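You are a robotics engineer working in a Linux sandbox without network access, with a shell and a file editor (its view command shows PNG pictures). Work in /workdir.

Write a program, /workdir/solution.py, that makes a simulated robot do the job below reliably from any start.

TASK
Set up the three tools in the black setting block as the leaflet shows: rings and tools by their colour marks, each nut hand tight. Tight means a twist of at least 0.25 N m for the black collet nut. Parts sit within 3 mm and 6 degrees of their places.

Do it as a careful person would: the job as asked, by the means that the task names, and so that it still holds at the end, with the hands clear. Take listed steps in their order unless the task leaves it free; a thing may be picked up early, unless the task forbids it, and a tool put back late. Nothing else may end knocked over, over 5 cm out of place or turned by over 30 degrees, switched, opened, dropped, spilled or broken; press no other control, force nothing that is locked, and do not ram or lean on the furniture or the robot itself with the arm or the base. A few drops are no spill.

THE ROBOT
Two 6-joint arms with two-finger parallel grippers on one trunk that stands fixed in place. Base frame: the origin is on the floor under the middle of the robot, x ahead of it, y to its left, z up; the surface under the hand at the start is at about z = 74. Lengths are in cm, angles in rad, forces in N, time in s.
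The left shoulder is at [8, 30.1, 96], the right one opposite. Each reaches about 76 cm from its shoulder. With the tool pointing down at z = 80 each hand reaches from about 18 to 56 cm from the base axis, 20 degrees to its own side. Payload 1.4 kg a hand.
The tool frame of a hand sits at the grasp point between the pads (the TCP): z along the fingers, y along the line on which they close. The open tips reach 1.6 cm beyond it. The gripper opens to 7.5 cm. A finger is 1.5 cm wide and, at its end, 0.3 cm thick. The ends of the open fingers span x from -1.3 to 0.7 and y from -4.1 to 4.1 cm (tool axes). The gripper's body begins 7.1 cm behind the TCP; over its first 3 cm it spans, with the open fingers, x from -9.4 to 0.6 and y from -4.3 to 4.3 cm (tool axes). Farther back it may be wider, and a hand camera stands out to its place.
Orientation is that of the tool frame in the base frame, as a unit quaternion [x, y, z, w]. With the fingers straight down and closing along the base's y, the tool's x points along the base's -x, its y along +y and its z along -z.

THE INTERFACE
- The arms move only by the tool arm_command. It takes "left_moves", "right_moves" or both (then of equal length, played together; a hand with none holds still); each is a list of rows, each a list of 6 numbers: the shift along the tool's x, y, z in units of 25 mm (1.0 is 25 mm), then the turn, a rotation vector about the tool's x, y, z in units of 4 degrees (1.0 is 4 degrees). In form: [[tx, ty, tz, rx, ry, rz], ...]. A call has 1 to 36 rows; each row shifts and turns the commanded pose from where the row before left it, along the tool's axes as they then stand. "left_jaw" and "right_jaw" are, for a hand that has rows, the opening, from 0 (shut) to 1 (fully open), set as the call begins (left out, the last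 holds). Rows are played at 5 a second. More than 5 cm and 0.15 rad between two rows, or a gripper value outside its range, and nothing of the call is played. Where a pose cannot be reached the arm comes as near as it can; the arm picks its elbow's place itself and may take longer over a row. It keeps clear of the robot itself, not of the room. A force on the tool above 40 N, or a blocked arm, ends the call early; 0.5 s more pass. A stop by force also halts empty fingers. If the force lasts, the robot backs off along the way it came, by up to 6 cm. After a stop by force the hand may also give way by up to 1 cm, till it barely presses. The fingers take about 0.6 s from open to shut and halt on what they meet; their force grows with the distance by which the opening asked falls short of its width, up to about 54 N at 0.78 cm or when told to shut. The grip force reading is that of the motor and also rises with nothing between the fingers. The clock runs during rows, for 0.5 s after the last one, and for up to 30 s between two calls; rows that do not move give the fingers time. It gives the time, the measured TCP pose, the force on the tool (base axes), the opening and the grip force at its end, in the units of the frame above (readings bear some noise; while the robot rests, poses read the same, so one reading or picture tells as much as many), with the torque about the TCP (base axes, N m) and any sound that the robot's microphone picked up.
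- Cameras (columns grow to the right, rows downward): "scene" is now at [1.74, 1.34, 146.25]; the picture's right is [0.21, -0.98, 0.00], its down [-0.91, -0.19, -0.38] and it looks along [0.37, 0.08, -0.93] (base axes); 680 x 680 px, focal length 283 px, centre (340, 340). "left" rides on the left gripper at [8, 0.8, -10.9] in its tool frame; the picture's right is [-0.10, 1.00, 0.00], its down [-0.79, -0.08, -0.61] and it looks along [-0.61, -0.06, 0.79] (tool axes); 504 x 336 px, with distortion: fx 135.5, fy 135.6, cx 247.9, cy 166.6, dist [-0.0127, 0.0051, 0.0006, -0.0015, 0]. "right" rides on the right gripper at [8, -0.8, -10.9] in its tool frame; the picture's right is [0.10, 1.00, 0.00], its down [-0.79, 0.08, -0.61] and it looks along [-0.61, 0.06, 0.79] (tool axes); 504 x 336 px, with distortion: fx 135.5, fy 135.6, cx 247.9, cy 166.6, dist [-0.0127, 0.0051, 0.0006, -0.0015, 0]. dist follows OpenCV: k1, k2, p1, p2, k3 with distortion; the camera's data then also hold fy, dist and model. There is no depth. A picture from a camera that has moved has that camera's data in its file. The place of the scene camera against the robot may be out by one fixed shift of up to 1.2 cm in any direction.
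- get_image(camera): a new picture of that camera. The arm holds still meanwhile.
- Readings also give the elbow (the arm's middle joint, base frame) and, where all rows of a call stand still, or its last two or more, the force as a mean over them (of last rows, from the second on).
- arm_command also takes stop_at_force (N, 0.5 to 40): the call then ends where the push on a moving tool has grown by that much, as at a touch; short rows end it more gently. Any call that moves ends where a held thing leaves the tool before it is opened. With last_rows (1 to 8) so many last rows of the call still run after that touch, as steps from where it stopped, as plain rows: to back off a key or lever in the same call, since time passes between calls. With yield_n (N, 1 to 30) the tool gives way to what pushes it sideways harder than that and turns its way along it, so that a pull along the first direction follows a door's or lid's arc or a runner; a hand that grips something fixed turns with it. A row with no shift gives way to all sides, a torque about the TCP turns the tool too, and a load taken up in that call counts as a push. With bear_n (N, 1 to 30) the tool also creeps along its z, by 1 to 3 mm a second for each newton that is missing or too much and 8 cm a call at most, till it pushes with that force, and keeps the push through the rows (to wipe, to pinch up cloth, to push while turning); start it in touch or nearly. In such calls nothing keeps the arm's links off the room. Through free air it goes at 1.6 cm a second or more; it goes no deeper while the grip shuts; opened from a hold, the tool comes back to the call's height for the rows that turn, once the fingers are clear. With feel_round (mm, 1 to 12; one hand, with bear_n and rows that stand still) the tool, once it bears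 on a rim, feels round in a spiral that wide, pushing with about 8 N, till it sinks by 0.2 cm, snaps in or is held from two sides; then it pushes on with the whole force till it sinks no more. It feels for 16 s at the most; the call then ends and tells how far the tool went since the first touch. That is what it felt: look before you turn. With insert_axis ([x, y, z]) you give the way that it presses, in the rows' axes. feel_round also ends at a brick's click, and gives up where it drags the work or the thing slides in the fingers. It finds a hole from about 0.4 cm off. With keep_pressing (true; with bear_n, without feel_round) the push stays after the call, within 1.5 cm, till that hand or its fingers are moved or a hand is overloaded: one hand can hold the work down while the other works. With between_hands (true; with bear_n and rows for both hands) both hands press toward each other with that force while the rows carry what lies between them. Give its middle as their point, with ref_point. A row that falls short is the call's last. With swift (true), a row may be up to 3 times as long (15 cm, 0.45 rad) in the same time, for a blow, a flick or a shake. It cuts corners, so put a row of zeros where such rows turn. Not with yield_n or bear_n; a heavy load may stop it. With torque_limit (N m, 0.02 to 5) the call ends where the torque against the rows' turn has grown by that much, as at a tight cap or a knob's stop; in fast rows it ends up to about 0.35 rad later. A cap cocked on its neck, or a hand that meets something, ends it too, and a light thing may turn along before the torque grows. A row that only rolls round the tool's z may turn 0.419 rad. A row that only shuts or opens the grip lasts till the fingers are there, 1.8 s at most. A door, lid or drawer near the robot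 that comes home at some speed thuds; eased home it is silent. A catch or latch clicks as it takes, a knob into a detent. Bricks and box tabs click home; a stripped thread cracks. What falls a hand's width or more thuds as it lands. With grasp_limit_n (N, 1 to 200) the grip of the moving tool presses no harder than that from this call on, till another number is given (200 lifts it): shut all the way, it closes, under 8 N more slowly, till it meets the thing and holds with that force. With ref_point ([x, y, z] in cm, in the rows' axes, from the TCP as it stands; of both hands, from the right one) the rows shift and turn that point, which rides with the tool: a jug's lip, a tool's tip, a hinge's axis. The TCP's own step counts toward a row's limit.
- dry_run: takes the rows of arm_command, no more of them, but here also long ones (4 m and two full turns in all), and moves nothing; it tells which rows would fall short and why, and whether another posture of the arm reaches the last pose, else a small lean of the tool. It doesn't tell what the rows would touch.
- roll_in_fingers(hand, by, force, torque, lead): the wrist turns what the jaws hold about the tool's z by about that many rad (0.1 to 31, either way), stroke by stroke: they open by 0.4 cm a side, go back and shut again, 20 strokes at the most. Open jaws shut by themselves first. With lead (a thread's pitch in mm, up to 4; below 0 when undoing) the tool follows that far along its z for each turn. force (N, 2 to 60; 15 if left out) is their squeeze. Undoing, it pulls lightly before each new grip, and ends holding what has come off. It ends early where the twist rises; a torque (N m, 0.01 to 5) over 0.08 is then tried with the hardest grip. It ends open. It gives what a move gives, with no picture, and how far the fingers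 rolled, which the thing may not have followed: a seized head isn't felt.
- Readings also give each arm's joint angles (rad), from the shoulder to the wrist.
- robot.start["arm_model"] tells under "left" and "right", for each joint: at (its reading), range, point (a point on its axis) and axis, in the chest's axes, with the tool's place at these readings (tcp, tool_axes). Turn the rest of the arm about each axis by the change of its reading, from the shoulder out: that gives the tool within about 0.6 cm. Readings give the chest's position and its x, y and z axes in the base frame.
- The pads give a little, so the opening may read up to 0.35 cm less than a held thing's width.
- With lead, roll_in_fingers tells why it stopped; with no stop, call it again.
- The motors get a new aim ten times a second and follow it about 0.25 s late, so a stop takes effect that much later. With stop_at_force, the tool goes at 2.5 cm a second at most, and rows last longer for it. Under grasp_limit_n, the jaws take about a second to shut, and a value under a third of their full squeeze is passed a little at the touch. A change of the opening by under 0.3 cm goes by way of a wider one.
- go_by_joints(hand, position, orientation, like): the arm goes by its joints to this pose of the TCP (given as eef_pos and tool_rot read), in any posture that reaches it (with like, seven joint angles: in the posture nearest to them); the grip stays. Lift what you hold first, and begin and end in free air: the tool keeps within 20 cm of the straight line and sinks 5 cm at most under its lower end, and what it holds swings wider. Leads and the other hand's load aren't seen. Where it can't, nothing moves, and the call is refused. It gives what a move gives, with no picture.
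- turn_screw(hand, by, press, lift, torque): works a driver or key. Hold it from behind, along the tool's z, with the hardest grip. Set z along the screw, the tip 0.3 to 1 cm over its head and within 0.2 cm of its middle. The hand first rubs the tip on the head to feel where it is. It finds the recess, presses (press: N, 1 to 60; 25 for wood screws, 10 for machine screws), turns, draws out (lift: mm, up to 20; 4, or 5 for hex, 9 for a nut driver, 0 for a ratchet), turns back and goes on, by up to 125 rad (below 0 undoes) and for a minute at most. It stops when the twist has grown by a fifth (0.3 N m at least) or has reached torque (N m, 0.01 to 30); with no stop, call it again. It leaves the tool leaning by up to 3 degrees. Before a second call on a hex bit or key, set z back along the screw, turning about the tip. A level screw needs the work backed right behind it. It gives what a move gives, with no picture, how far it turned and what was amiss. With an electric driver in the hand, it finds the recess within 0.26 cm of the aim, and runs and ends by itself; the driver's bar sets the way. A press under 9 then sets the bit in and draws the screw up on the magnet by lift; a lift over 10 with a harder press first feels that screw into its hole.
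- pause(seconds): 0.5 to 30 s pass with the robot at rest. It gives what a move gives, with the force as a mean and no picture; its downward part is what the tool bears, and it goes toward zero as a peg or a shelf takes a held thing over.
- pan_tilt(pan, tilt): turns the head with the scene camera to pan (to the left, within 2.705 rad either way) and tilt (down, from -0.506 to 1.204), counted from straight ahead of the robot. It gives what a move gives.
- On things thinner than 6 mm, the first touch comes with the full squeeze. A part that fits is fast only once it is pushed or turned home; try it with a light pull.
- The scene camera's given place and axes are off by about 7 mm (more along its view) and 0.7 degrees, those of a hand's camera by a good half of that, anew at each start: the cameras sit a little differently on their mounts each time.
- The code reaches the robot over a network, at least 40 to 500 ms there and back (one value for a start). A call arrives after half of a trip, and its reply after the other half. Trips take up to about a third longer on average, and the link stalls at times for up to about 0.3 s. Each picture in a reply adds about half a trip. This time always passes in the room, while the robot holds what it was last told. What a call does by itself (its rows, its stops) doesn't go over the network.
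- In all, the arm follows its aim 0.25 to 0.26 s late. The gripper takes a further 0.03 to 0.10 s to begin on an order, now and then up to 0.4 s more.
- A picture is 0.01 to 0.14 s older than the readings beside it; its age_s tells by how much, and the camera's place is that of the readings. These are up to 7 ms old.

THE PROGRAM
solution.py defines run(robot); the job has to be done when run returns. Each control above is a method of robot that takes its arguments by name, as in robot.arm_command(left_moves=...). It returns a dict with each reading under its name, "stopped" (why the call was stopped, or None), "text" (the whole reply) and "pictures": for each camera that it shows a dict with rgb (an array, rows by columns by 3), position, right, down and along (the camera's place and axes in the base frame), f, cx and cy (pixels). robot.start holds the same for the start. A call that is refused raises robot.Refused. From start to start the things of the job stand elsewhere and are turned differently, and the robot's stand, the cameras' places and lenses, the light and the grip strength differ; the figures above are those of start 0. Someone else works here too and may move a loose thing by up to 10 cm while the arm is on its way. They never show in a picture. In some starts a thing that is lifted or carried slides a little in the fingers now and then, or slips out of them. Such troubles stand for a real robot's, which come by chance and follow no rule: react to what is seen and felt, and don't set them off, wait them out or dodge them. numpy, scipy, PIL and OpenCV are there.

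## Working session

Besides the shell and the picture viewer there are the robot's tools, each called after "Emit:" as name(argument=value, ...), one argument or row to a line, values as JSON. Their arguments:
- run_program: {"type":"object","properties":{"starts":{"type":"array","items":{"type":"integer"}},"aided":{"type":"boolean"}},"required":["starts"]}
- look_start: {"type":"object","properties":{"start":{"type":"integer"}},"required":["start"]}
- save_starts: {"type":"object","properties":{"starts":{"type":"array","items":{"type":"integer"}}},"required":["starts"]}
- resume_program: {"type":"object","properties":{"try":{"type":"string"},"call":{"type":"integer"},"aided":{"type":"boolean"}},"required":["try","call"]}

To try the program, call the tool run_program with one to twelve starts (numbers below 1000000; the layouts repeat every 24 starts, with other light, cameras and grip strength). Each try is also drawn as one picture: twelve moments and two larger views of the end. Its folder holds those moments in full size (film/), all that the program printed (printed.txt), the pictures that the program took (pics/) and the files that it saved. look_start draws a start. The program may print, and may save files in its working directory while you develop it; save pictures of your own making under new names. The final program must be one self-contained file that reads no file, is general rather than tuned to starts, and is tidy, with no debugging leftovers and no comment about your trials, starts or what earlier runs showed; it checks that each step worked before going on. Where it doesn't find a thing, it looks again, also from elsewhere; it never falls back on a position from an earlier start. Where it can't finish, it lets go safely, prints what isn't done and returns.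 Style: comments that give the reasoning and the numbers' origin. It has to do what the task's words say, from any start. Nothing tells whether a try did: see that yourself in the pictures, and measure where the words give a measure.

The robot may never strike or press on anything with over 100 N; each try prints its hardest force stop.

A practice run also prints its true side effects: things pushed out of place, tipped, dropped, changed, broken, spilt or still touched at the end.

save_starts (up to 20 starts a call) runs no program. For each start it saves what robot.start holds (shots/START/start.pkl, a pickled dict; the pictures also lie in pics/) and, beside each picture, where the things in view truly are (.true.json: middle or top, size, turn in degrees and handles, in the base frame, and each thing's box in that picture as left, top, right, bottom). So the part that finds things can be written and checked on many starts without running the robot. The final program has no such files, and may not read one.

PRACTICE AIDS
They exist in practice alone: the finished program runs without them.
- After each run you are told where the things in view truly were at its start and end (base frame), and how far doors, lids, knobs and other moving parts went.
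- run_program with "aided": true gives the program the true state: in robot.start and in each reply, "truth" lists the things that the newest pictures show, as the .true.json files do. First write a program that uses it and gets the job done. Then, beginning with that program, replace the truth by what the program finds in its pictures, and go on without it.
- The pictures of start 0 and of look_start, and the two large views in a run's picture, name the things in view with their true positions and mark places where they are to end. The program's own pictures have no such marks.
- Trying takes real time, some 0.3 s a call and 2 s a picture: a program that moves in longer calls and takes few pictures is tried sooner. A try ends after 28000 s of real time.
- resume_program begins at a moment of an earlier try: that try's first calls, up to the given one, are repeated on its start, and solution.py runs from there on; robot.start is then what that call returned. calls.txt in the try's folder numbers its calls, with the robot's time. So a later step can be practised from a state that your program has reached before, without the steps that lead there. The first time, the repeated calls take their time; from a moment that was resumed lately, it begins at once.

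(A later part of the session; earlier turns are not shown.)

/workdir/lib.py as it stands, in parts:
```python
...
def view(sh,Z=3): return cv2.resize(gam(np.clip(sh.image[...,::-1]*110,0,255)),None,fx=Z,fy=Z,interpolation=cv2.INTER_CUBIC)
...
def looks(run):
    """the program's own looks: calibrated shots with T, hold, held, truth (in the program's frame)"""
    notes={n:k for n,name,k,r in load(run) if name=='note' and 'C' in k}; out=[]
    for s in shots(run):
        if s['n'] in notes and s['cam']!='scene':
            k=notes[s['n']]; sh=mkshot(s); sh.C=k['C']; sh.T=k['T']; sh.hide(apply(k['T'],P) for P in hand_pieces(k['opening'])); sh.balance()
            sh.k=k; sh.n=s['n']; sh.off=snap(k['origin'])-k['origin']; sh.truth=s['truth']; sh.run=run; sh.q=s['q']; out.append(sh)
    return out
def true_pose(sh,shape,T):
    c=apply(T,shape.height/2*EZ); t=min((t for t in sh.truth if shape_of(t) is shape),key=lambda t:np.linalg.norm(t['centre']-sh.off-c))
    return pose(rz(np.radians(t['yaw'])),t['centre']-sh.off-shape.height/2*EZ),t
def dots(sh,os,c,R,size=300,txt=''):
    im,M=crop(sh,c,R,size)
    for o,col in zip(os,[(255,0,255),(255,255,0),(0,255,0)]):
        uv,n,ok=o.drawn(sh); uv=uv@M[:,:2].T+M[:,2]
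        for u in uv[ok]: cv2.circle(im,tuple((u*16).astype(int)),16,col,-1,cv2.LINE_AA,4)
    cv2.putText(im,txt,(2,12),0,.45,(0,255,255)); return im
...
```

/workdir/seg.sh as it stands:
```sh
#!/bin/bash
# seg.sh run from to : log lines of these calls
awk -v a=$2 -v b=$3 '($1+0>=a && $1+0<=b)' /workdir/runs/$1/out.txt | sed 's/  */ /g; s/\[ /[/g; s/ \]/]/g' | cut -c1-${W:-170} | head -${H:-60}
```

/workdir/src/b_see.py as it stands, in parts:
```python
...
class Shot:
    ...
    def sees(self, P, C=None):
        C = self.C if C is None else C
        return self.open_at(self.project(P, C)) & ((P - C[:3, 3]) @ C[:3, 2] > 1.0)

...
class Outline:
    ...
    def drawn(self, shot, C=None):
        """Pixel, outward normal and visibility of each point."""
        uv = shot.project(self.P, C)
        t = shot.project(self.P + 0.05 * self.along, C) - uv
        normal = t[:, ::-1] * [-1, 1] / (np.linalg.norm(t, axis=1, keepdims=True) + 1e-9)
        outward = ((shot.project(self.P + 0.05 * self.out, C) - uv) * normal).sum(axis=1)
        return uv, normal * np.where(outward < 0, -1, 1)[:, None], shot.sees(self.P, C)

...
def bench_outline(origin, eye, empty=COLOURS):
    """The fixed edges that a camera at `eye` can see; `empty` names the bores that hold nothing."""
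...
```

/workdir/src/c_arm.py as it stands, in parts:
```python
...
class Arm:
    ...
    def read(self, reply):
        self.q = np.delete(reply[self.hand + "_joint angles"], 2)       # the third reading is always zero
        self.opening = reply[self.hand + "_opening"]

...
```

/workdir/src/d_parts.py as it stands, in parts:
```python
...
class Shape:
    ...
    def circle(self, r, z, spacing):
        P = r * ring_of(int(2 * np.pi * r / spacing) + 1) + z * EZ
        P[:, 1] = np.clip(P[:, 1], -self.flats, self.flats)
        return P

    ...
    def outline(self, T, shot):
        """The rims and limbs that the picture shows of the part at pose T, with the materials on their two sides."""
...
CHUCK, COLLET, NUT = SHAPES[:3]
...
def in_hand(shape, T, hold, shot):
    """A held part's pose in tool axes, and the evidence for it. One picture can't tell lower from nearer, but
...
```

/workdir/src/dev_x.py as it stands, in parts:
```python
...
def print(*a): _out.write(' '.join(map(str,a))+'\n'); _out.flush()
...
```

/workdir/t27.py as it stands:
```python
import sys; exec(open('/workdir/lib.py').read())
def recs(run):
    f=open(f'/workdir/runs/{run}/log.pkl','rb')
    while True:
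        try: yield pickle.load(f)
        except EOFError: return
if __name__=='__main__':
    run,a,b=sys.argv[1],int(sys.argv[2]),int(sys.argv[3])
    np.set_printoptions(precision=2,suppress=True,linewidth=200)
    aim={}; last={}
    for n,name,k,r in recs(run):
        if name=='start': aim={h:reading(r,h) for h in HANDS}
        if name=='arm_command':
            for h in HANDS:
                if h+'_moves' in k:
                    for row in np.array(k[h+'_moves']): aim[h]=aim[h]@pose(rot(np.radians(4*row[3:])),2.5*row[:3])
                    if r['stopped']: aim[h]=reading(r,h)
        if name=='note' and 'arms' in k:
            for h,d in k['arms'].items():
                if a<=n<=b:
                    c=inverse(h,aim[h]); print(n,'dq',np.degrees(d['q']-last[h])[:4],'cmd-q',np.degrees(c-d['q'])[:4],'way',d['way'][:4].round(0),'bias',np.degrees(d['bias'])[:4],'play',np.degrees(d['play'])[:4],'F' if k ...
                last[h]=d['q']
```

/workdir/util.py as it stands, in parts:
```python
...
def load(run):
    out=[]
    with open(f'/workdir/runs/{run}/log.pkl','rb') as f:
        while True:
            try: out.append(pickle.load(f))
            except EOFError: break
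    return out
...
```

```bash
cd /workdir; cat > t38.py <<'E'
import sys
exec(open('lib.py').read())
np.set_printoptions(precision=2,suppress=True,linewidth=200)
run,a,b,name=sys.argv[1],int(sys.argv[2]),int(sys.argv[3]),sys.argv[4]
for n,nm,k,r in load(run):
    if a<=n<=b and nm!='note':
        h='left' if 'left_moves' in k or k.get('hand')=='left' else 'right'
        t=[(t['centre'],t['tilt'],t['yaw']) for t in r.get('truth') or [] if name in t['name']]
        print(n,nm,h,len(k.get(h+'_moves',[])),{x:v for x,v in k.items() if x in('left_jaw','right_jaw','grasp_limit_n')},r.get('time'),r.get(h+'_eef_pos'),r.get(h+'_opening'),r.get(h+'_grip_force'),r.get('stopped'),t[:3],[l for l in r.get('text','').split('\n') if 'sound' in l or 'thud' in l])
E
python3 t38.py 023_start77 28 35 counters | cut -c1-330; python3 t38.py 023_start79 28 33 chuck | cut -c1-400; grep -a "Looking" runs/023_start79/out.txt | cut -c1-200; cat runs/023_start79/printed.txt | tail -5; ls runs/023_start79 | head -5
```

```text
28 arm_command left 6 {} 52.0 [60.7, 7.43, 81.73] 4.49 0.0 None [([61.0, 7.4, 78.3], 0, 158.0)] []
29 arm_command left 7 {} 54.0 [60.75, 7.49, 81.19] 4.49 0.1 None [([61.0, 7.4, 78.3], 0, 158.0)] []
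30 arm_command left 7 {} 56.0 [60.83, 7.73, 81.49] 4.49 0.1 None [([61.0, 7.4, 78.3], 0, 158.0)] []
31 arm_command left 8 {'grasp_limit_n': 40, 'left_jaw': 0.0} 58.9 [60.77, 7.74, 81.35] 2.41 35.2 None [([61.0, 7.5, 78.3], 1, 158.0)] []
32 arm_command left 7 {} 61.1 [60.95, 7.74, 86.12] 0.0 40.2 stopped in row 7 (left hand): the held thing left the tool; the commanded pose is now the measured one [([63.6, 6.8, 75.0], 84, -175.0)] []
33 go_by_joints left 0 {} 62.0 [60.89, 7.62, 86.14] 0.0 39.8 None [([63.6, 6.8, 75.0], 84, -175.0)] []
34 go_by_joints right 0 {} 62.9 [38.62, -63.13, 113.73] 7.51 0.1 None [([63.6, 6.8, 75.0], 84, -175.0)] []
35 arm_command left 3 {'left_jaw': 0.26666666666666666} 64.1 [61.04, 7.58, 87.0] 2.01 0.0 None [([63.6, 6.8, 75.0], 84, -175.0)] []
28 arm_command left 7 {} 49.0 [55.96, 30.09, 82.41] 6.0 0.0 None [([56.2, 30.4, 78.9], 0, -19.0), ([69.8, 31.2, 78.9], 0, 155.0), ([74.6, 42.4, 78.9], 0, 179.0)] []
29 arm_command left 8 {'grasp_limit_n': 200, 'left_jaw': 0.0} 51.1 [56.03, 30.0, 82.38] 3.93 51.9 None [([56.2, 30.4, 78.9], 0, -19.0), ([69.8, 31.2, 78.9], 0, 155.0), ([74.6, 42.4, 78.9], 0, 179.0)] []
30 arm_command left 8 {} 53.9 [57.95, 30.3, 90.84] 0.0 40.1 stopped in row 8 (left hand): the held thing left the tool; the commanded pose is now the measured one [([46.8, 30.2, 77.1], 90, -90.0), ([69.8, 31.2, 78.9], 0, 155.0), ([74.6, 42.4, 78.9], 0, 179.0)] []
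31 go_by_joints left 0 {} 54.6 [57.92, 30.19, 90.83] 0.0 40.2 None [([46.8, 30.2, 77.1], 90, -90.0), ([69.8, 31.2, 78.9], 0, 155.0), ([74.6, 42.4, 78.9], 0, 179.0)] []
32 go_by_joints right 0 {} 55.4 [39.28, -63.58, 112.56] 7.5 0.0 None [([46.8, 30.2, 77.1], 90, -90.0), ([69.8, 31.2, 78.9], 0, 155.0), ([74.6, 42.4, 78.9], 0, 179.0)] []
33 arm_command left 3 {'left_jaw': 0.26666666666666666} 56.6 [58.01, 30.23, 90.85] 2.0 0.1 None [([46.8, 30.2, 77.1], 90, -90.0), ([69.8, 31.2, 78.9], 0, 155.0), ([74.6, 42.4, 78.9], 0, 179.0)] []
Looking again: stopped in row 8 (left hand): the held thing left the tool; the commanded pose is now the measured one
Looking again: the collet chuck doesn't go home
Looking again: stopped in row 9 (left hand): the arm was blocked; the commanded pose is now the measured one
Looking again: stopped in row 8 (left hand): the arm was blocked; the commanded pose is now the measured one
Looking again: stopped in row 8 (left hand): the arm was blocked; the commanded pose is now the measured one
Looking again: no chuck in sight and reach for the red place
Looking again: no chuck in sight and reach for the red place
Looking again: no chuck in sight and reach for the red place
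Looking again: no chuck in sight and reach for the red place
Looking again: no chuck in sight and reach for the red place
Looking again: no chuck in sight and reach for the red place
Looking again: no chuck in sight and reach for the red place
Looking again: no chuck in sight and reach for the red place
Looking again: no chuck in sight and reach for the red place
ended
calls.txt
ck_110.pkl
ck_123.pkl
ck_126.pkl
ck_142.pkl
```

```bash
cd /workdir; cat > t39.py <<'E'
exec(open('lib.py').read())
rows=[]
for run,c,R in (('023_start79',[46.8,30.2,77.1],8),('023_start77',[63.6,6.8,75.0],7)):
    L=[s for s in looks(run) if 33<s.n<56]
    L=sorted([s for s in L if s.sees(np.array([c])-s.off)[0]],key=lambda s:np.linalg.norm(s.C[:3,3]-c))[:4]
    rows.append(np.hstack([dots(s,[],np.array(c)-s.off,R,300,str(s.n)) for s in L]))
cv2.imwrite('tmp/a.png',np.vstack(rows))
E
python3 t39.py; grep -a -c "" runs/*/out.txt | head -0; for r in runs/01[1-9]* runs/02*; do n=$(grep -a -c "left the tool" $r/calls.txt 2>/dev/null); m=$(grep -a -c "left the tool" $r/out.txt 2>/dev/null); l=$(grep -a -c "lifted" $r/out.txt 2>/dev/null); echo -n "${r#runs/}:$n/$m/$l "; done
```

```text
011_start24:0/0/0 012_start24:0/0/0 012_start29:0/0/0 013_start32:0/0/0 014_start32:0/1/0 015_start32:0/0/0 015_start56:0/0/0 016_start32:0/0/0 017_start32:0/0/0 018_start25:0/0/0 018_start31:0/0/2 018_start32:0/0/0 018_start35:0/0/15 019_start48:0/0/0 019_start49:0/0/0 019_start50:0/0/0 019_start51:0/0/0 019_start52:0/0/0 019_start53:0/0/0 019_start55:0/0/0 019_start56:0/0/0 020_start48:0/18/10 020_start49:0/0/2 020_start50:0/2/15 020_start51:0/0/15 020_start52:0/10/15 020_start53:0/0/7 020_start55:0/0/18 020_start56:0/0/6 021_start55:0/0/0 022_start0:0/0/0 023_start72:0/0/17 023_start73:0/0/15 023_start77:0/1/14 023_start79:0/1/3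 023_start80:0/0/15 023_start84:0/0/0 023_start88:0/0/15 023_start94:0/0/15 
```

View /workdir/tmp/a.png

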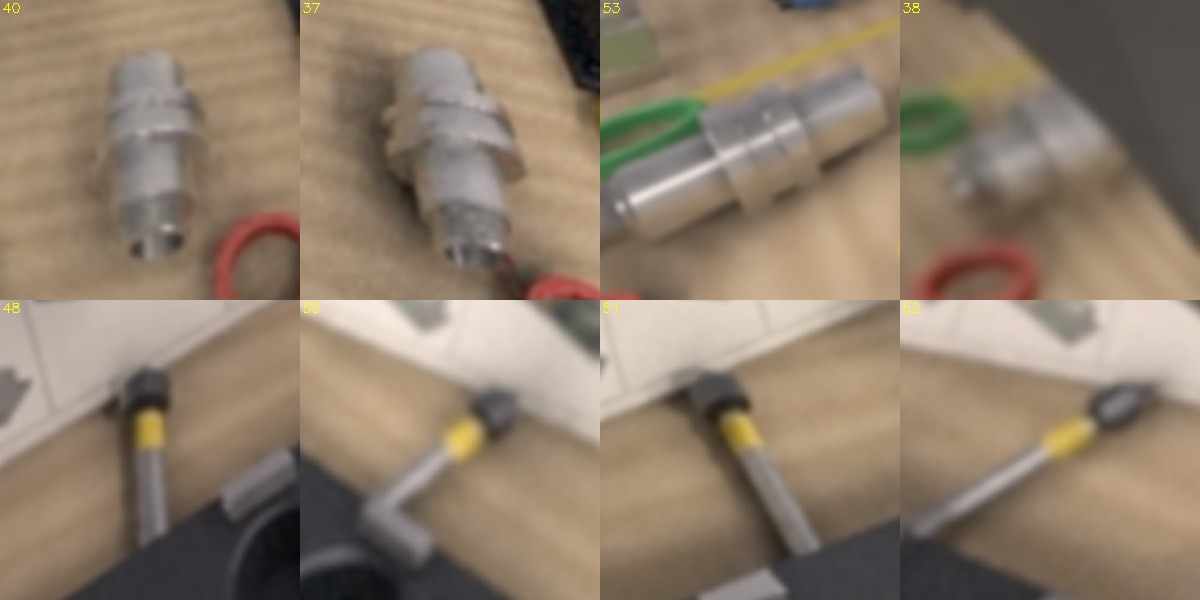

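```bash
cd /workdir; H=60 W=190 ./seg.sh 023_start79 74 150; python3 t27.py 023_start79 78 100 | cut -c1-200 | head -26
```

```text
 74 134.4 standing collet chuck dz -0.14 score 0.48
 74 134.4 FETCH collet chuck [73.43 43.33 74.] left lean 57 head 25 cost 0.7 -> red
 77 142.0 locate share 0.00 [0. 0. 0.] [0. 0. 0.]
 77 142.0 seen score 0.32 moved [-0.05 -0.19 0.] true-est [0.12 0.35 0.01] tilt 0/0 dyaw 5
 78 144.2 at grasp [-0.19 0.24 -0.1]
 80 148.2 crept 2 [0.01 -0.07 -0.08]
 82 153.8 lifted op 3.97 true-est [0.07 0.31 -0.6] tilt 2/1 dyaw 5
 85 161.3 inhand score 0.55 d [-0.08 0.15 0.85] swing 1.2 true-est [0.19 -0.37 -1.02] tilt 0/1 dyaw 5
 90 171.1 crept 4 [0.13 0.04 0.59]
 91 172.7 down cmd 2.30 foot [0.48 -0.46 4.] F [-4.7 4.1 5.8] true-est [-0.01 -0.19 -0.68] tilt 2/2 dyaw 5
 92 174.1 down cmd 1.90 foot [0.68 -0.84 4.04] F [-5.5 3.8 7.2] true-est [-0.05 -0.07 -0.73] tilt 4/3 dyaw 5
 97 183.6 crept 4 [-0.26 0.27 -0.34]
 98 185.0 down cmd 2.30 foot [-0.08 -0.12 2.42] F [2.6 0.8 -5.6] true-est [0.03 -0.17 -0.91] tilt 4/1 dyaw 5
 99 186.9 down cmd -0.10 foot [-0.1 -0.05 1.49] F [-3. 3.8 0.2] true-est [0.04 -0.22 -0.78] tilt 3/1 dyaw 4
 100 188.3 down cmd -0.50 foot [-0.09 -0.1 1.46] F [-4.9 4.9 2.9] true-est [0.03 -0.19 -0.75] tilt 4/1 dyaw 5
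 101 190.5 down cmd -0.50 foot [0.1 -0.4 1.39] F [-6.8 5.9 2.] true-est [-0.05 -0.08 -0.67] tilt 5/2 dyaw 2
 102 192.1 down cmd -0.50 foot [-0.04 -0.47 1.16] F [-7.2 1.2 -2.9] true-est [-0.03 0.11 -0.85] tilt 5/2 dyaw 3
 103 194.7 down cmd -0.50 foot [0.28 -0.4 1.09] F [-2.9 5.7 1.] true-est [-0.18 0.05 -0.78] tilt 5/2 dyaw -6
 104 196.7 down cmd -0.50 foot [0.08 -0.31 1.22] F [-7.1 -1.9 -2.9] true-est [-0.22 0.09 -1.01] tilt 3/2 dyaw 7
 105 199.8 down cmd -0.50 foot [0.55 -0.61 1.06] F [-4.6 5.1 -1.8] true-est [-0.45 0.41 -0.95] tilt 2/3 dyaw -9
 106 202.4 down cmd -0.50 foot [0.18 -0.49 1.25] F [-7.8 -2. -4.2] true-est [-0.34 0.48 -1.14] tilt 3/1 dyaw 13
 107 204.6 down cmd 5.23 foot [-0.28 0.15 5.05] F [4.2 0.1 -8.5] true-est [-0.4 0.54 -1.24] tilt 2/1 dyaw 13
 107 204.6 NOTE lower failed
 110 208.6 inhand score 0.60 d [-0.03 0.05 0.35] swing 1.0 true-est [-0.32 0.53 -1.43] tilt 2/1 dyaw 13
 113 214.1 crept 2 [0.09 -0.05 0.07]
 114 215.5 down cmd 2.30 foot [0.2 -0.14 2.54] F [2.4 -0.2 -5.7] true-est [-0.36 0.46 -1.53] tilt 4/1 dyaw 13
 115 217.5 down cmd -0.10 foot [0.37 -0.4 2.11] F [-4.7 1.6 1.7] true-est [-0.36 0.43 -1.3] tilt 3/1 dyaw 13
 116 218.9 down cmd -0.50 foot [0.4 -0.48 2.12] F [-5. 3.6 3.7] true-est [-0.38 0.47 -1.31] tilt 3/2 dyaw 13
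 117 221.1 down cmd -0.50 foot [0.62 -0.92 2.19] F [-4.9 3.2 2.3] true-est [-0.49 0.6 -1.27] tilt 0/4 dyaw 13
 118 222.6 down cmd -0.50 foot [0.44 -0.94 1.96] F [-5. -0.2 -1.1] true-est [-0.39 0.63 -1.34] tilt 1/3 dyaw 12
 119 225.2 down cmd -0.50 foot [0.82 -0.94 2.26] F [-4.8 2.5 1.7] true-est [-0.68 0.58 -1.24] tilt 3/4 dyaw 12
 120 227.2 down cmd -0.50 foot [0.43 -0.83 1.53] F [-6.9 -0.7 -2.4] true-est [-0.3 0.65 -1.41] tilt 2/3 dyaw 13
 121 230.2 down cmd -0.50 foot [1.32 -1.03 1.53] F [4.2 1.2 -3.] true-est [-1.03 0.84 -1.41] tilt 2/5 dyaw -9
 122 232.8 down cmd -0.50 foot [0.53 -1.53 1.63] F [-7. -5.3 -4.] true-est [-0.5 1.44 -1.62] tilt 1/3 dyaw 15
 123 235.0 down cmd 5.23 foot [0.23 -0.41 5.52] F [5.7 -1.4 -7.8] true-est [-1.02 1.34 -2.11] tilt 5/1 dyaw 7
 123 235.0 NOTE lower failed
 123 235.0 WITHDRAW head pan, tilt: [0.0, 1.0] [('bare collet chuck', [46.8, 30.2, 77.1], 90)]
 126 244.0 locate share 0.38 [-0.01 -0.06 -0.05] [-0.11 0.02 -0.]
 126 244.0 inhand score 0.58 d [0.02 0.01 -0.12] swing -0.3 true-est [-2.08 -0.45 -2.08] tilt 3/0 dyaw 7
 131 254.8 crept 4 [0.92 0.27 1.38]
 132 256.6 down cmd -0.10 foot [1.43 0.42 1.98] F [-3.8 -0.2 3.2] true-est [-2.59 -0.71 -1.85] tilt 3/4 dyaw 7
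 133 258.0 down cmd -0.50 foot [1.55 0.36 1.99] F [-2.8 0.5 3.] true-est [-2.58 -0.65 -1.87] tilt 3/4 dyaw 7
 138 267.7 crept 4 [0.95 0.09 1.33]
 139 269.5 down cmd -0.10 foot [2.03 0.45 2.14] F [-7.3 -1.4 1.6] true-est [-2.82 -0.85 -2.01] tilt 4/5 dyaw 7
 142 274.0 WITHDRAW stops so far: 1 [('bare collet chuck', [46.8, 30.2, 77.1], 90)]
 145 278.3 WITHDRAW stops so far: 2 [('bare collet chuck', [46.8, 30.2, 77.1], 90)]
 148 282.6 WITHDRAW stops so far: 3 [('bare collet chuck', [46.8, 30.2, 77.1], 90)]
78 dq [ 0.    2.92  6.42 -9.17] cmd-q [ 0.04  1.2  -0.61  0.3 ] way [ 0.  1.  1. -1.] bias [-0.09  0.06 -0.69  0.25] play [0.28 1.05 0.61 0.53] F
79 dq [ 0.11  0.17 -0.34 -0.8 ] cmd-q [-0.17  1.18 -0.5   0.98] way [-1.  1.  1. -1.] bias [ 0.09  0.06 -0.63  0.74] play [0.24 1.05 0.62 0.43] F
80 dq [ 0.    0.23 -0.4   0.97] cmd-q [-0.27  0.95 -0.11  0.61] way [-1.  1.  1. -1.] bias [ 0.03 -0.11 -0.33  0.52] play [0.25 1.02 0.68 0.47] F
81 dq [-0.11  0.06  0.34 -0.4 ] cmd-q [-0.15  0.92 -0.49  1.05] way [-1.  1.  1. -1.] bias [ 0.03 -0.11 -0.33  0.52] play [0.25 1.02 0.68 0.47] 
82 dq [ 0.   -3.67 -4.53  9.4 ] cmd-q [-0.21 -2.6  -3.36 -5.75] way [-1. -1. -1.  1.] bias [ 0.07 -0.31 -0.48 -0.08] play [0.25 1.06 0.71 0.36] F
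83 dq [ 15.07 -26.01  42.28  -4.47] cmd-q [ 0.25 -1.44 -1.91 -5.09] way [ 1.  1.  1. -1.] bias [ 0.07 -0.1  -0.44 -0.47] play [0.25 1.1  0.72 0.43] F
84 dq [ 0.    0.4  -0.17 -0.52] cmd-q [ 0.25 -1.57 -1.68 -5.04] way [ 1.  1.  1. -1.] bias [ 0.07 -0.18 -0.26 -0.47] play [0.25 1.08 0.76 0.43] F
86 dq [-0.57  1.89  3.32 -6.7 ] cmd-q [-0.49 -1.24 -1.6  -4.82] way [-1.  1.  1. -1.] bias [-0.12  0.11 -0.28 -0.25] play [0.29 1.14 0.76 0.39] F
87 dq [-0.23  0.    0.17 -0.4 ] cmd-q [ 0.09 -0.69 -1.64 -4.5 ] way [ 1.  1.  1. -1.] bias [-0.13  0.56 -0.32  0.02] play [0.28 1.23 0.75 0.33] F
88 dq [ 0.    0.   -0.17  0.57] cmd-q [ 0.38 -0.15 -1.49 -4.7 ] way [ 1.  1.  1. -1.] bias [ 0.09  1.01 -0.22 -0.1 ] play [0.33 1.32 0.77 0.36] F
89 dq [ 0.    0.11  0.   -0.06] cmd-q [ 0.65  0.26 -1.38 -4.85] way [ 1.  1.  1. -1.] bias [ 0.31  1.37 -0.14 -0.22] play [0.37 1.39 0.78 0.38] F
90 dq [ 0.11  0.   -0.11  0.  ] cmd-q [ 0.8   0.69 -1.15 -5.  ] way [ 1.  1.  1. -1.] bias [ 0.45  1.74  0.03 -0.34] play [0.4  1.47 0.82 0.41] F
91 dq [ 0.    0.52  0.17 -2.12] cmd-q [ 0.98  1.78 -0.39 -4.92] way [ 1.  1.  1. -1.] bias [ 0.45  1.74  0.03 -0.34] play [0.4  1.47 0.82 0.41] 
92 dq [ 0.11  0.29  0.11 -1.32] cmd-q [ 0.87  1.94 -0.27 -4.28] way [ 1.  1.  1. -1.] bias [ 0.45  1.74  0.03 -0.34] play [0.4  1.47 0.82 0.41] 
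93 dq [ 0.8  -0.52 -0.8   1.72] cmd-q [ 0.33 -1.95 -2.78 -2.17] way [ 1. -1. -1.  1.] bias [0.11 1.96 0.11 1.16] play [0.33 1.42 0.8  0.71] F
94 dq [-0.23  2.29  0.4   0.4 ] cmd-q [-0.15 -0.95 -1.33 -2.56] way [ 1.  1.  1. -1.] bias [-0.28  0.64 -0.06  2.09] play [0.25 1.16 0.77 0.52] F
95 dq [-0.46 -1.09  0.23  1.09] cmd-q [-0.17 -1.45 -1.73 -2.51] way [ 1.  1.  1. -1.] bias [-0.34  0.12 -0.35  2.21] play [0.24 1.05 0.71 0.49] F
96 dq [ 0.29 -0.17 -0.23  0.52] cmd-q [-0.2  -1.9  -1.87 -2.9 ] way [ 1.  1.  1. -1.] bias [-0.37 -0.27 -0.47  1.93] play [0.23 0.98 0.68 0.55] F
97 dq [-0.23 -0.4  -0.17  0.52] cmd-q [-0.1  -1.96 -1.85 -3.79] way [ 1.  1.  1. -1.] bias [-0.29 -0.37 -0.46  1.23] play [0.25 0.96 0.69 0.69] F
98 dq [ 0.11  0.8   0.46 -1.72] cmd-q [-0.02 -1.67 -1.65 -4.79] way [ 1.  1.  1. -1.] bias [-0.29 -0.37 -0.46  1.23] play [0.25 0.96 0.69 0.69] 
99 dq [-0.52  1.2   0.8  -2.29] cmd-q [ 0.53 -0.09 -1.26 -6.47] way [ 1.  1.  1. -1.] bias [-0.29 -0.37 -0.46  1.23] play [0.25 0.96 0.69 0.69] 
100 dq [ 0.    0.06  0.11 -0.4 ] cmd-q [ 0.53  0.34 -1.22 -6.71] way [ 1.  1.  1. -1.] bias [-0.29 -0.37 -0.46  1.23] play [0.25 0.96 0.69 0.69] 
```

```bash
cd /workdir; cat runs/023_start*/out.txt | grep -a "FETCH\|inhand" | awk '/FETCH/{n=$4" "$5; for(i=1;i<=NF;i++) if($i=="lean") l=$(i+1)} /inhand/{print n,l,$0}' | sed 's/[][]/ /g; s/  */ /g' | awk '{if ($16^2+$17^2>0.07 || $18^2>0.1 || $8<0.8) print $1,$2,"L"$3,"n"$4,"sc",$8,"d",$10,$11,$12,"sw",$14,"err",$16,$17,$18,$20}' | head -40; echo; H=34 W=150 ./seg.sh 023_start80 112 140 | grep -v crept
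```

```text
collet chuck L36 n53 sc 0.68 d 0.05 0.02 -0.1 sw -0.4 err 0.09 0.02 0.04 1/0
collet chuck L42 n73 sc 0.75 d 0.07 0.04 -0.18 sw -0.6 err 0.03 0.01 0.08 1/1
spring collet L33 n183 sc 0.84 d -0.05 -0.04 -0.13 sw 1.5 err 0.31 0.17 -0.03 0/1
collet chuck L57 n85 sc 0.55 d -0.08 0.15 0.85 sw 1.2 err 0.19 -0.37 -1.02 0/1
collet chuck L57 n110 sc 0.60 d -0.03 0.05 0.35 sw 1.0 err -0.32 0.53 -1.43 2/1
collet chuck L57 n126 sc 0.58 d 0.02 0.01 -0.12 sw -0.3 err -2.08 -0.45 -2.08 3/0
collet chuck L48 n184 sc 0.70 d 0.07 -0.12 -0.06 sw -0.9 err 0.08 -0.29 -0.15 1/1
collet chuck L42 n74 sc 0.68 d 0.08 -0.03 -0.01 sw -0.6 err 0.14 0. 0.04 2/0
collet chuck L39 n35 sc 0.54 d 0.1 0. 0.04 sw -0.7 err 0.26 0.06 -0.23 1/1
collet chuck L36 n77 sc 0.75 d 0.17 -0.06 -0.25 sw -1.1 err 0.09 0.02 0.09 0/1
spring collet L51 n235 sc 0.60 d 0.01 -0. 0.06 sw -0.1 err 0.03 0.05 0.16 1/0
collet chuck L45 n56 sc 0.64 d 0.03 0.09 -0.07 sw -0.7 err 0.06 0.18 -0.13 1/0
collet chuck L45 n98 sc 0.51 d 0.14 0.02 -0.1 sw -1.1 err -0.08 -0.16 0.14 1/1

 113 249.2 lifted op 5.19 true-est [0.12 -0.03 -0.19] tilt 0/0
 116 257.1 inhand score 1.55 d [-0. -0. -0.14] swing 0.3 true-est [0.06 0.05 -0.02] tilt 0/0
 122 269.8 down cmd 3.30 foot [0.17 -0.06 3.63] F [-0.1 -0.3 1.5] true-est [0.03 -0.04 -0.03] tilt 0/0
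 123 271.7 down cmd 1.60 foot [0.36 0.03 2.58] F [-0.1 -0.6 6.] true-est [0.05 -0.03 0.02] tilt 0/1
 124 273.3 down cmd 1.20 foot [0.37 0.03 2.42] F [-1.4 -0.9 8.9] true-est [0.03 -0.02 0.18] tilt 1/1
 125 275.1 down cmd 1.20 foot [0.35 0.02 2.62] F [3.8 0.4 2.2] true-est [0.08 -0.01 -0.02] tilt 0/3
 126 277.5 down cmd 1.20 foot [0.44 -0.06 2.43] F [-7.1 -1. 6.] true-est [-0.04 0.07 0.07] tilt 3/0
 127 280.0 down cmd 1.20 foot [0.34 0.17 2.57] F [2.1 -0.4 3.2] true-est [0.09 -0.08 0.03] tilt 1/2
 128 282.4 down cmd 1.20 foot [0.4 -0.1 2.45] F [-6.1 1.8 6.2] true-est [0.01 0.22 0.15] tilt 2/2
 129 284.8 down cmd 1.20 foot [0.34 0.2 2.44] F [-4.1 -2.7 6.4] true-est [0.07 -0.11 0.16] tilt 2/1
 130 287.2 down cmd 1.20 foot [0.41 -0.19 2.57] F [3.1 1.2 1.8] true-est [0.02 0.21 0.03] tilt 1/2
 131 289.6 down cmd 1.20 foot [0.44 0.11 2.41] F [-6.7 -2.1 6.] true-est [-0.04 -0.11 0.09] tilt 3/0
 132 292.1 down cmd 1.20 foot [0.34 -0.04 2.54] F [4.5 1.4 1.1] true-est [0.09 0.05 0.07] tilt 1/3
 133 294.4 down cmd 5.50 foot [-0.04 -0.11 5.81] F [-0.5 -0.8 -2.5] true-est [0.05 0.01 -0.01] tilt 3/1
 133 294.4 NOTE lower failed
 136 298.9 inhand score 1.59 d [-0.05 -0.01 -0.02] swing 3.2 true-est [0.09 0.03 0.] tilt 3/3
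```

```bash
cd /workdir; H=60 W=150 ./seg.sh 023_start80 136 190 | grep -v "crept" | cut -c1-125 | awk 'NR<8 || NR>14' | head -40;  H=40 W=150 ./seg.sh 023_start94 470 545 | grep -v "turn Mz" | head -44; grep -a -B3 "Looking" runs/023_start88/out.txt runs/023_start80/out.txt -h | cut -c1-150
```

```text
 136 298.9 inhand score 1.59 d [-0.05 -0.01 -0.02] swing 3.2 true-est [0.09 0.03 0.] tilt 3/3
 142 311.8 down cmd 3.30 foot [-0.03 0.14 3.32] F [1.1 -0.8 0.7] true-est [0.03 0.06 0.08] tilt 0/0
 143 313.7 down cmd 1.60 foot [-0.19 0.05 1.65] F [0.2 -1.3 1.] true-est [0.08 0.05 0.05] tilt 0/0
 144 315.5 down cmd -0.10 foot [-0.17 0.04 -0.06] F [0. -0.2 1.6] true-est [0.06 -0.04 0.06] tilt 1/0
 147 320.4 PUT true-est [-0.1 0. 0.] tilt 0/0
 148 320.4 standing green ring dz -0.11 score 0.36
 148 320.4 FETCH red ring [49.4 9.11 74.] left lean 25 head -80 cost 0.2 -> red
 165 362.2 down cmd 1.20 foot [0.11 -0.06 2.47] F [1.5 -1.4 1.6] true-est [0.11 -0.06 0.14] tilt 1/2
 166 364.6 down cmd 1.20 foot [0.2 -0.28 2.39] F [-4.1 5.5 4.2] true-est [0.09 0.08 0.11] tilt 3/1
 167 367.0 down cmd 1.20 foot [0.26 -0.14 2.53] F [2.2 -3.5 2.1] true-est [0.05 -0.09 0.07] tilt 2/2
 168 369.4 down cmd 1.20 foot [0.16 -0.35 2.45] F [-3.3 5. 3.4] true-est [0.15 0.15 0.15] tilt 2/1
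 169 371.8 down cmd 1.20 foot [0.28 -0.13 2.44] F [-5.6 2. 2.9] true-est [0.01 -0.08 0.06] tilt 3/1
 170 374.2 down cmd 1.20 foot [0.1 -0.3 2.48] F [3.4 -1.2 2.9] true-est [0.23 0.09 0.12] tilt 1/2
 171 376.7 down cmd 1.20 foot [0.25 -0.2 2.34] F [-6.5 3.4 4.6] true-est [0.04 -0. 0.16] tilt 4/1
 172 379.1 down cmd 1.20 foot [0.16 -0.23 2.49] F [5. -2.9 1.7] true-est [0.16 0.01 0.11] tilt 1/3
 173 381.3 down cmd 5.50 foot [-0.09 -0.01 5.33] F [-4. 2.3 -0.9] true-est [0.18 0.01 0.07] tilt 4/0
 173 381.3 NOTE lower failed
 176 385.8 inhand score 1.12 d [-0. 0. -0.05] swing 0.6 true-est [0.1 -0.04 0.09] tilt 3/0
 182 398.5 down cmd 3.30 foot [-0.21 0. 3.45] F [0.7 -1.2 1.7] true-est [0.11 -0. 0.05] tilt 3/0
 183 400.3 down cmd 1.60 foot [-0.08 0.15 1.74] F [-5.2 2.8 -0.7] true-est [0.08 -0.05 0.06] tilt 3/0
 184 402.2 down cmd -0.10 foot [-0.15 0.12 0.27] F [-1.9 -0.2 1.] true-est [0.05 -0.02 0.03] tilt 3/0
 187 407.2 PUT true-est [-0.1 0.1 0.] tilt 0/0
 188 407.2 standing red ring dz -0.32 score 0.26
 188 407.2 FETCH spring collet [40.32 -39.18 74.] right lean 18 head -20 cost 0.0 -> yellow
 470 1132.2 PUT true-est [-0.1 0. 0.] tilt 0/0
 471 1132.2 standing edge finder dz -0.20 score 0.53
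 471 1132.2 FETCH twist drill [53.77 -42.95 74.5] right lean 33 head -10 cost 0.1 -> red
 474 1138.8 seen score 0.64 moved [-0.06 0. 0.] true-est [-0.01 0.04 0.] tilt 0/0
 475 1141.1 at grasp [-0.07 -0.05 0.05]
 477 1146.5 lifted op 1.10 true-est [-0.04 -0.06 -0.06] tilt 0/0
 480 1153.6 inhand score 1.67 d [0.01 0.01 -0.01] swing -0.1 true-est [-0.02 -0.06 0.02] tilt 0/0
 482 1157.1 crept 1 [0.04 0.06 0.15]
 483 1158.7 down cmd 3.20 foot [-0.04 0.01 2.81] F [4.4 3. -0.4] true-est [-0.07 -0.01 -0.01] tilt 0/0
 484 1159.9 down cmd 2.70 foot [-0.08 0.04 2.46] F [6.8 5.2 0.5] true-est [-0.04 -0.04 0.04] tilt 0/0
 485 1161.9 down cmd -0.10 foot [-0.04 0.01 -0.1] F [1.2 0.6 2.7] true-est [-0.06 0.01 0.1] tilt 0/0
 488 1166.5 PUT true-est [-0.1 -0. -0.] tilt 0/0
 489 1166.5 standing twist drill dz -0.38 score 0.54
 489 1166.5 FETCH countersink [28.5 -33.84 74.] left lean 51 head -70 cost 0.3 -> yellow
 495 1187.5 seen score 0.62 moved [-0.21 0.17 0.] true-est [0.2 -0.13 0.05] tilt 0/0
 496 1189.5 at grasp [0.07 -0.11 0.7]
 497 1191.5 crept 1 [0.1 -0.05 0.01]
 499 1196.2 lifted op 2.42 true-est [0.04 -0.11 -0.17] tilt 2/2
 502 1203.0 inhand score 1.45 d [0.02 -0.02 -0.05] swing -0.2 true-est [0.12 -0.07 0.09] tilt 0/1
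 505 1208.6 crept 2 [-0. 0.08 0.05]
 506 1210.0 down cmd 3.20 foot [0.06 0.04 3.31] F [0. 1. 2.3] true-est [0.03 -0.03 0.04] tilt 0/0
 507 1211.2 down cmd 2.70 foot [0.15 -0.21 3.17] F [-0.5 0.9 2.4] true-est [-0.02 -0. 0.18] tilt 1/0
 508 1212.6 down cmd 2.30 foot [0.3 -0.31 3.07] F [0.4 -0.1 2.1] true-est [-0.13 0.07 0.18] tilt 3/1
 509 1214.4 down cmd -0.10 foot [0.7 -0.81 1.69] F [-3.3 3. 4.4] true-est [-0.25 0.29 0.26] tilt 8/3
 510 1215.7 down cmd -0.50 foot [0.78 -0.88 1.73] F [-2.3 2.1 5.2] true-est [-0.31 0.34 0.22] tilt 8/3
 511 1217.3 down cmd -0.50 foot [0.72 -0.64 1.68] F [3.5 -2.7 0.4] true-est [-0.28 0.14 0.28] tilt 6/4
 512 1219.5 down cmd -0.50 foot [1.42 -1.48 1.79] F [-5.6 5.4 2.6] true-est [-0.43 0.44 0.26] tilt 11/3
 513 1221.7 down cmd -0.50 foot [0.75 -0.6 1.55] F [1.6 -4. 0.4] true-est [-0.41 0.09 0.31] tilt 6/3
 514 1223.9 down cmd -0.50 foot [0.77 -0.98 1.64] F [-3.6 4.7 1.9] true-est [-0.28 0.38 0.32] tilt 7/3
 515 1226.1 down cmd -0.50 foot [0.93 -0.66 1.54] F [-3.7 0.2 1.7] true-est [-0.42 0.09 0.31] tilt 7/3
 516 1228.3 down cmd -0.50 foot [0.63 -0.86 1.63] F [1.8 -0.8 0.7] true-est [-0.2 0.32 0.23] tilt 6/4
 517 1230.5 down cmd -0.50 foot [1.22 -1.17 1.65] F [-5.6 3. 2.9] true-est [-0.4 0.3 0.31] tilt 9/3
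 518 1232.7 down cmd -0.50 foot [0.59 -0.75 1.57] F [3.5 -1.9 -0.1] true-est [-0.28 0.24 0.19] tilt 5/4
 519 1234.8 down cmd 5.40 foot [0.01 -0.08 5.38] F [-1. -0.1 -3.4] true-est [-0.22 0.06 0.07] tilt 5/0
 519 1234.8 NOTE lower failed
 522 1238.9 inhand score 1.37 d [-0.01 0.01 -0.01] swing 0.1 true-est [-0.11 0.15 0.17] tilt 5/0
 526 1246.4 crept 3 [-0.01 0.05 -0.09]
 527 1247.8 down cmd 3.20 foot [0.1 -0.2 3.44] F [-0.4 -0.2 1.2] true-est [-0.08 0.17 0.21] tilt 5/1
 528 1249.0 down cmd 2.70 foot [0.16 -0.29 3.16] F [0.2 -0.3 1.1] true-est [-0.12 0.15 0.19] tilt 4/1
 529 1250.4 down cmd 2.30 foot [0.29 -0.4 2.85] F [0.8 0. 1.3] true-est [-0.14 0.13 0.2] tilt 4/1
 192  391.8 FETCH spring collet [ 33.06 -32.7   74.  ] left lean 51 head -70 cost 0.3 -> red
 197  411.4     locate share 0.26 [-0.   -0.01  0.02] [-0.05 -0.1  -0.01]
 197  411.4   seen score 0.29 moved [ 0.07 -0.57  0.  ] true-est [-0.03  0.47  0.  ] tilt 0/0
Looking again: the spring collet isn't where it was seen
--
 239  499.2     down cmd 0.50 foot [ 0.01 -0.03  0.56] F [0.4 0.4 1.2] true-est [-0.01  0.02  0.14] tilt 0/0
 242  503.6   PUT true-est [-0.1 -0.  -0. ] tilt 0/0
 243  503.6   standing spring collet dz -1.41 score 0.10
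Looking again: the spring collet isn't in the red place
--
 390  985.3   TIGHT after 1464 true-est [-0.1  0.  -0. ] tilt 0/0
 390  985.3 FETCH collet nut [ 42.13 -24.79  74.  ] right lean 33 head 10 cost 0.9 -> yellow
 393  991.8   seen score 0.15 moved [ 0.43 -0.34  0.  ] true-est [-6.37  5.73  0.05] tilt 0/0
Looking again: the collet nut isn't where it was seen
```

```bash
cd /workdir; cat > t40.py <<'E'
exec(open('lib.py').read())
ims=[]
for run,n in (('023_start79',85),('023_start94',98),('023_start88',35)):
    L=[s for s in looks(run) if s.n==n]
    if not L: continue
    sh=L[0]; T=sh.T@sh.k['hold']; U,t=true_pose(sh,CHUCK,T); h,sc=in_hand(CHUCK,sh.T,sh.k['hold'],sh)
    print(n,sc,U[:3,3]-T[:3,3])
    im=view(sh,2)
    for P,col in ((T,(255,0,255)),(sh.T@h,(0,255,0))):
        for u in CHUCK.outline(P,sh)[0].drawn(sh)[0]: cv2.circle(im,tuple(((u+.5)*2).astype(int)),1,col,-1)
    for u in bench_outline(sh.k['origin'],sh.C[:3,3]).drawn(sh)[0]: cv2.circle(im,tuple(((u+.5)*2).astype(int)),1,(255,255,0),-1)
    ims.append(im[::-1,::-1][200:])
cv2.imwrite('tmp/a.png',np.vstack(ims[:2]))
E
python3 t40.py; grep -a -B4 "blocked" runs/023_start94/out.txt | cut -c1-160
```

```text
85 0.5577488365321377 [ 0.143 -0.31  -0.176]
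98 0.5256818614310257 [-0.036 -0.175  0.039]
35 0.5197415580702917 [ 0.399  0.001 -0.191]
  41   71.2 FETCH collet chuck [29.87 27.87 74.  ] right lean 45 head 72 cost 0.2 -> green
  46   90.2   seen score 0.42 moved [-0.07 -0.13  0.  ] true-est [0.1  0.16 0.01] tilt 0/0 dyaw 2
  47   92.6     at grasp [0.12 0.11 0.37]
  48   94.6     crept 1 [-0.01 -0.05 -0.29]
Looking again: stopped in row 12 (right hand): the arm was blocked; the commanded pose is now the measured one
```

View /workdir/tmp/a.png

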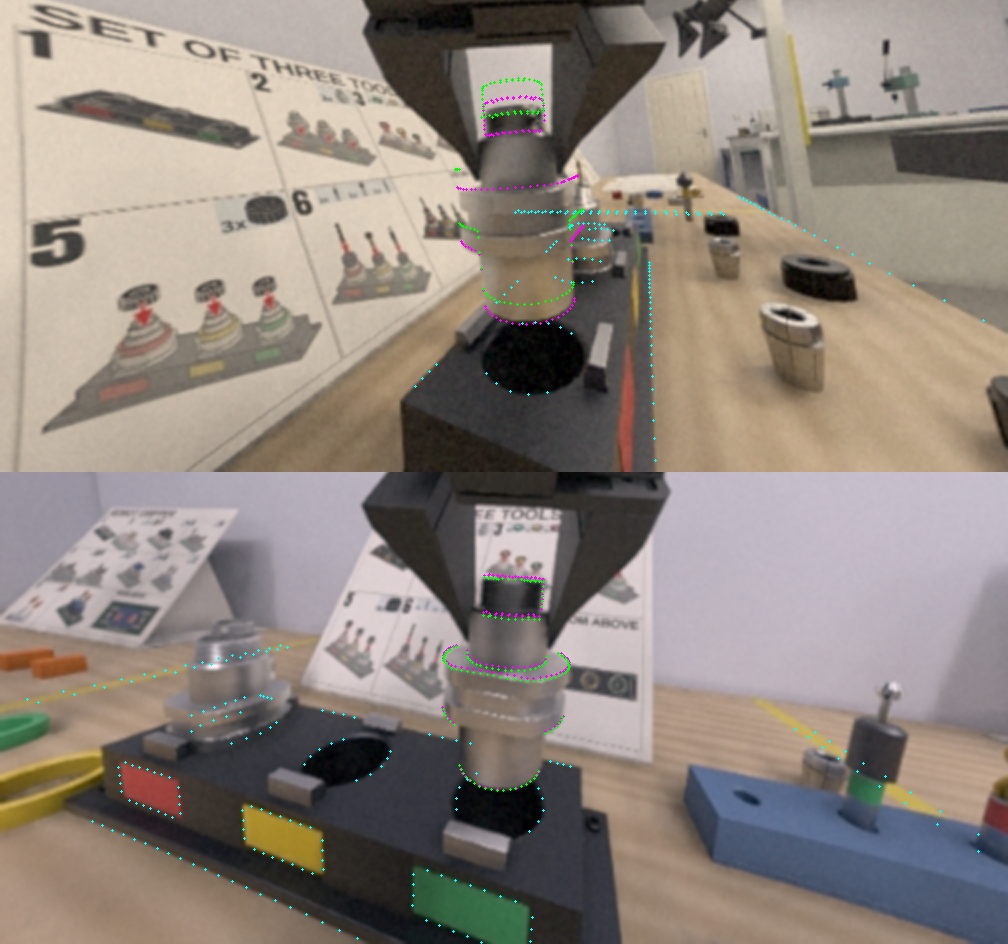

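```bash
cd /workdir; cat t27.py; python3 t27.py 023_start94 47 56 | cut -c1-260; cat t28.py | head -20; grep -a -A12 "blocked" runs/023_start94/out.txt | cut -c1-150 | head -20
```

```text
import sys; exec(open('/workdir/lib.py').read())
def recs(run):
    f=open(f'/workdir/runs/{run}/log.pkl','rb')
    while True:
        try: yield pickle.load(f)
        except EOFError: return
if __name__=='__main__':
    run,a,b=sys.argv[1],int(sys.argv[2]),int(sys.argv[3])
    np.set_printoptions(precision=2,suppress=True,linewidth=200)
    aim={}; last={}
    for n,name,k,r in recs(run):
        if name=='start': aim={h:reading(r,h) for h in HANDS}
        if name=='arm_command':
            for h in HANDS:
                if h+'_moves' in k:
                    for row in np.array(k[h+'_moves']): aim[h]=aim[h]@pose(rot(np.radians(4*row[3:])),2.5*row[:3])
                    if r['stopped']: aim[h]=reading(r,h)
        if name=='note' and 'arms' in k:
            for h,d in k['arms'].items():
                if a<=n<=b:
                    c=inverse(h,aim[h]); print(n,'dq',np.degrees(d['q']-last[h])[:4],'cmd-q',np.degrees(c-d['q'])[:4],'way',d['way'][:4].round(0),'bias',np.degrees(d['bias'])[:4],'play',np.degrees(d['play'])[:4],'F' if k['free'] else '')
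                last[h]=d['q']
47 dq [ 0.29  2.86  4.87 -8.19] cmd-q [ 0.06  1.27  0.15 -0.51] way [ 1.  1.  1. -1.] bias [-0.17  0.58 -0.34 -0.16] play [0.23 0.69 0.4  0.3 ] F
48 dq [ 0.    0.23  0.92 -0.8 ] cmd-q [ 0.11  1.02 -0.03 -0.28] way [ 1.  1.  1. -1.] bias [-0.13  0.39 -0.41 -0.03] play [0.23 0.66 0.39 0.27] F
49 dq [ 0.23  0.    0.23 -0.29] cmd-q [-0.12  1.05 -0.25 -0.01] way [ 1.  1.  1. -1.] bias [-0.13  0.39 -0.41 -0.03] play [0.23 0.66 0.39 0.27] 
53 dq [-0.11 -0.11  0.17 -0.06] cmd-q [-0.5  -1.7   0.8  -0.73] way [-1. -1.  1. -1.] bias [-0.03  0.03 -0.14 -0.06] play [0.29 0.9  0.52 0.34] 
54 dq [-0.74 -1.43 -6.13  8.77] cmd-q [-0.09 -0.41 -1.98  0.5 ] way [-1. -1. -1. -1.] bias [ 0.01 -0.84 -0.33  0.29] play [0.21 0.9  0.38 0.21] F
55 dq [ 0.4  -1.09 -0.92  1.32] cmd-q [ 0.33 -0.11 -1.65 -0.17] way [ 1.  1.  1. -1.] bias [ 0.03 -1.26  0.41 -0.34] play [0.21 0.82 0.52 0.33] F
exec(open('/workdir/t27.py').read().split("if __name__")[0])
np.set_printoptions(precision=1,suppress=True,linewidth=200)
rows=[]
for run in sorted(os.path.basename(p) for p in glob.glob('/workdir/runs/0[12][0189]_*') if os.path.exists(p+'/log.pkl') and p.split('/')[-1][:3] in('018','019','020')):
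    sync=True
    for n,name,k,r in recs(run):
        if name=='start': aim={h:reading(r,h) for h in HANDS}
        if name=='arm_command':
            for h in HANDS:
                if h+'_moves' in k:
                    for row in np.array(k[h+'_moves']): aim[h]=aim[h]@pose(rot(np.radians(4*row[3:])),2.5*row[:3])
                    q=np.delete(r[h+'_joint angles'],2); T=reading(r,h); d=difference(aim[h],T)
                    if sync: rows.append((np.linalg.norm(d[3:]),np.degrees(np.linalg.norm(d[:3])),np.degrees(inverse(h,aim[h])-q),run,n,r['stopped'] and r['stopped'][:45],np.degrees(q[2]),r[h+'_wrist_force']))
            if r['stopped'] or any('out of reach' in x for x in r): sync=False
ok=[x for x in rows if not x[5]]
for key in (lambda x:x[0],lambda x:x[1],lambda x:abs(x[2][3]),lambda x:abs(x[2][1])):
    for x in sorted(ok,key=key)[-4:]: print('%.1f cm %.1f deg'%x[:2],x[2],x[3],x[4],'q3 %.0f'%x[6],x[7])
    print()
for x in rows:
    if x[5] and 'block' in x[5]: print('%.1f cm %.1f deg'%x[:2],*x[2:])
Looking again: stopped in row 12 (right hand): the arm was blocked; the commanded pose is now the measured one
  52  102.0 WITHDRAW stops so far: 1 [('bare collet chuck', [30.7, 26.0, 79.2], 9)]
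  56  109.0   inhand score 0.64 d [ 0.03  0.09 -0.07] swing -0.7 true-est [ 0.06  0.18 -0.13] tilt 1/0 dyaw 2
  61  121.1     crept 4 [ 0.04 -0.18 -0.33]
  62  123.2     down cmd -0.10 foot [0.06 0.09 0.36] F [ 0.2  0.  -6. ] true-est [ 0.05  0.09 -0.15] tilt 1/0 dyaw 1
  65  127.4   PUT true-est [-0.   -0.14  0.01] tilt 0/0 dyaw 1
  69  138.8     locate share 0.89 [-0.63 -0.6   1.25] [ 0.18 -0.07  0.53]
  87  160.9 SURVEY origin [47.6 -7.  74. ] lacking [] lying [] cpu 15 mem 373
  87  160.9 FETCH collet chuck [29.78 27.51 74.  ] right lean 45 head 73 cost 0.2 -> green
  91  175.5   seen score 0.18 moved [-0.11 -0.19  0.  ] true-est [0.13 0.27 0.01] tilt 0/0 dyaw 0
  92  177.8     at grasp [-0.14 -0.09  0.2 ]
  93  179.8     crept 1 [ 0.11 -0.03  0.02]
  95  185.2   lifted op 3.90 true-est [-0.05  0.18 -0.41] tilt 2/1 dyaw 1
```

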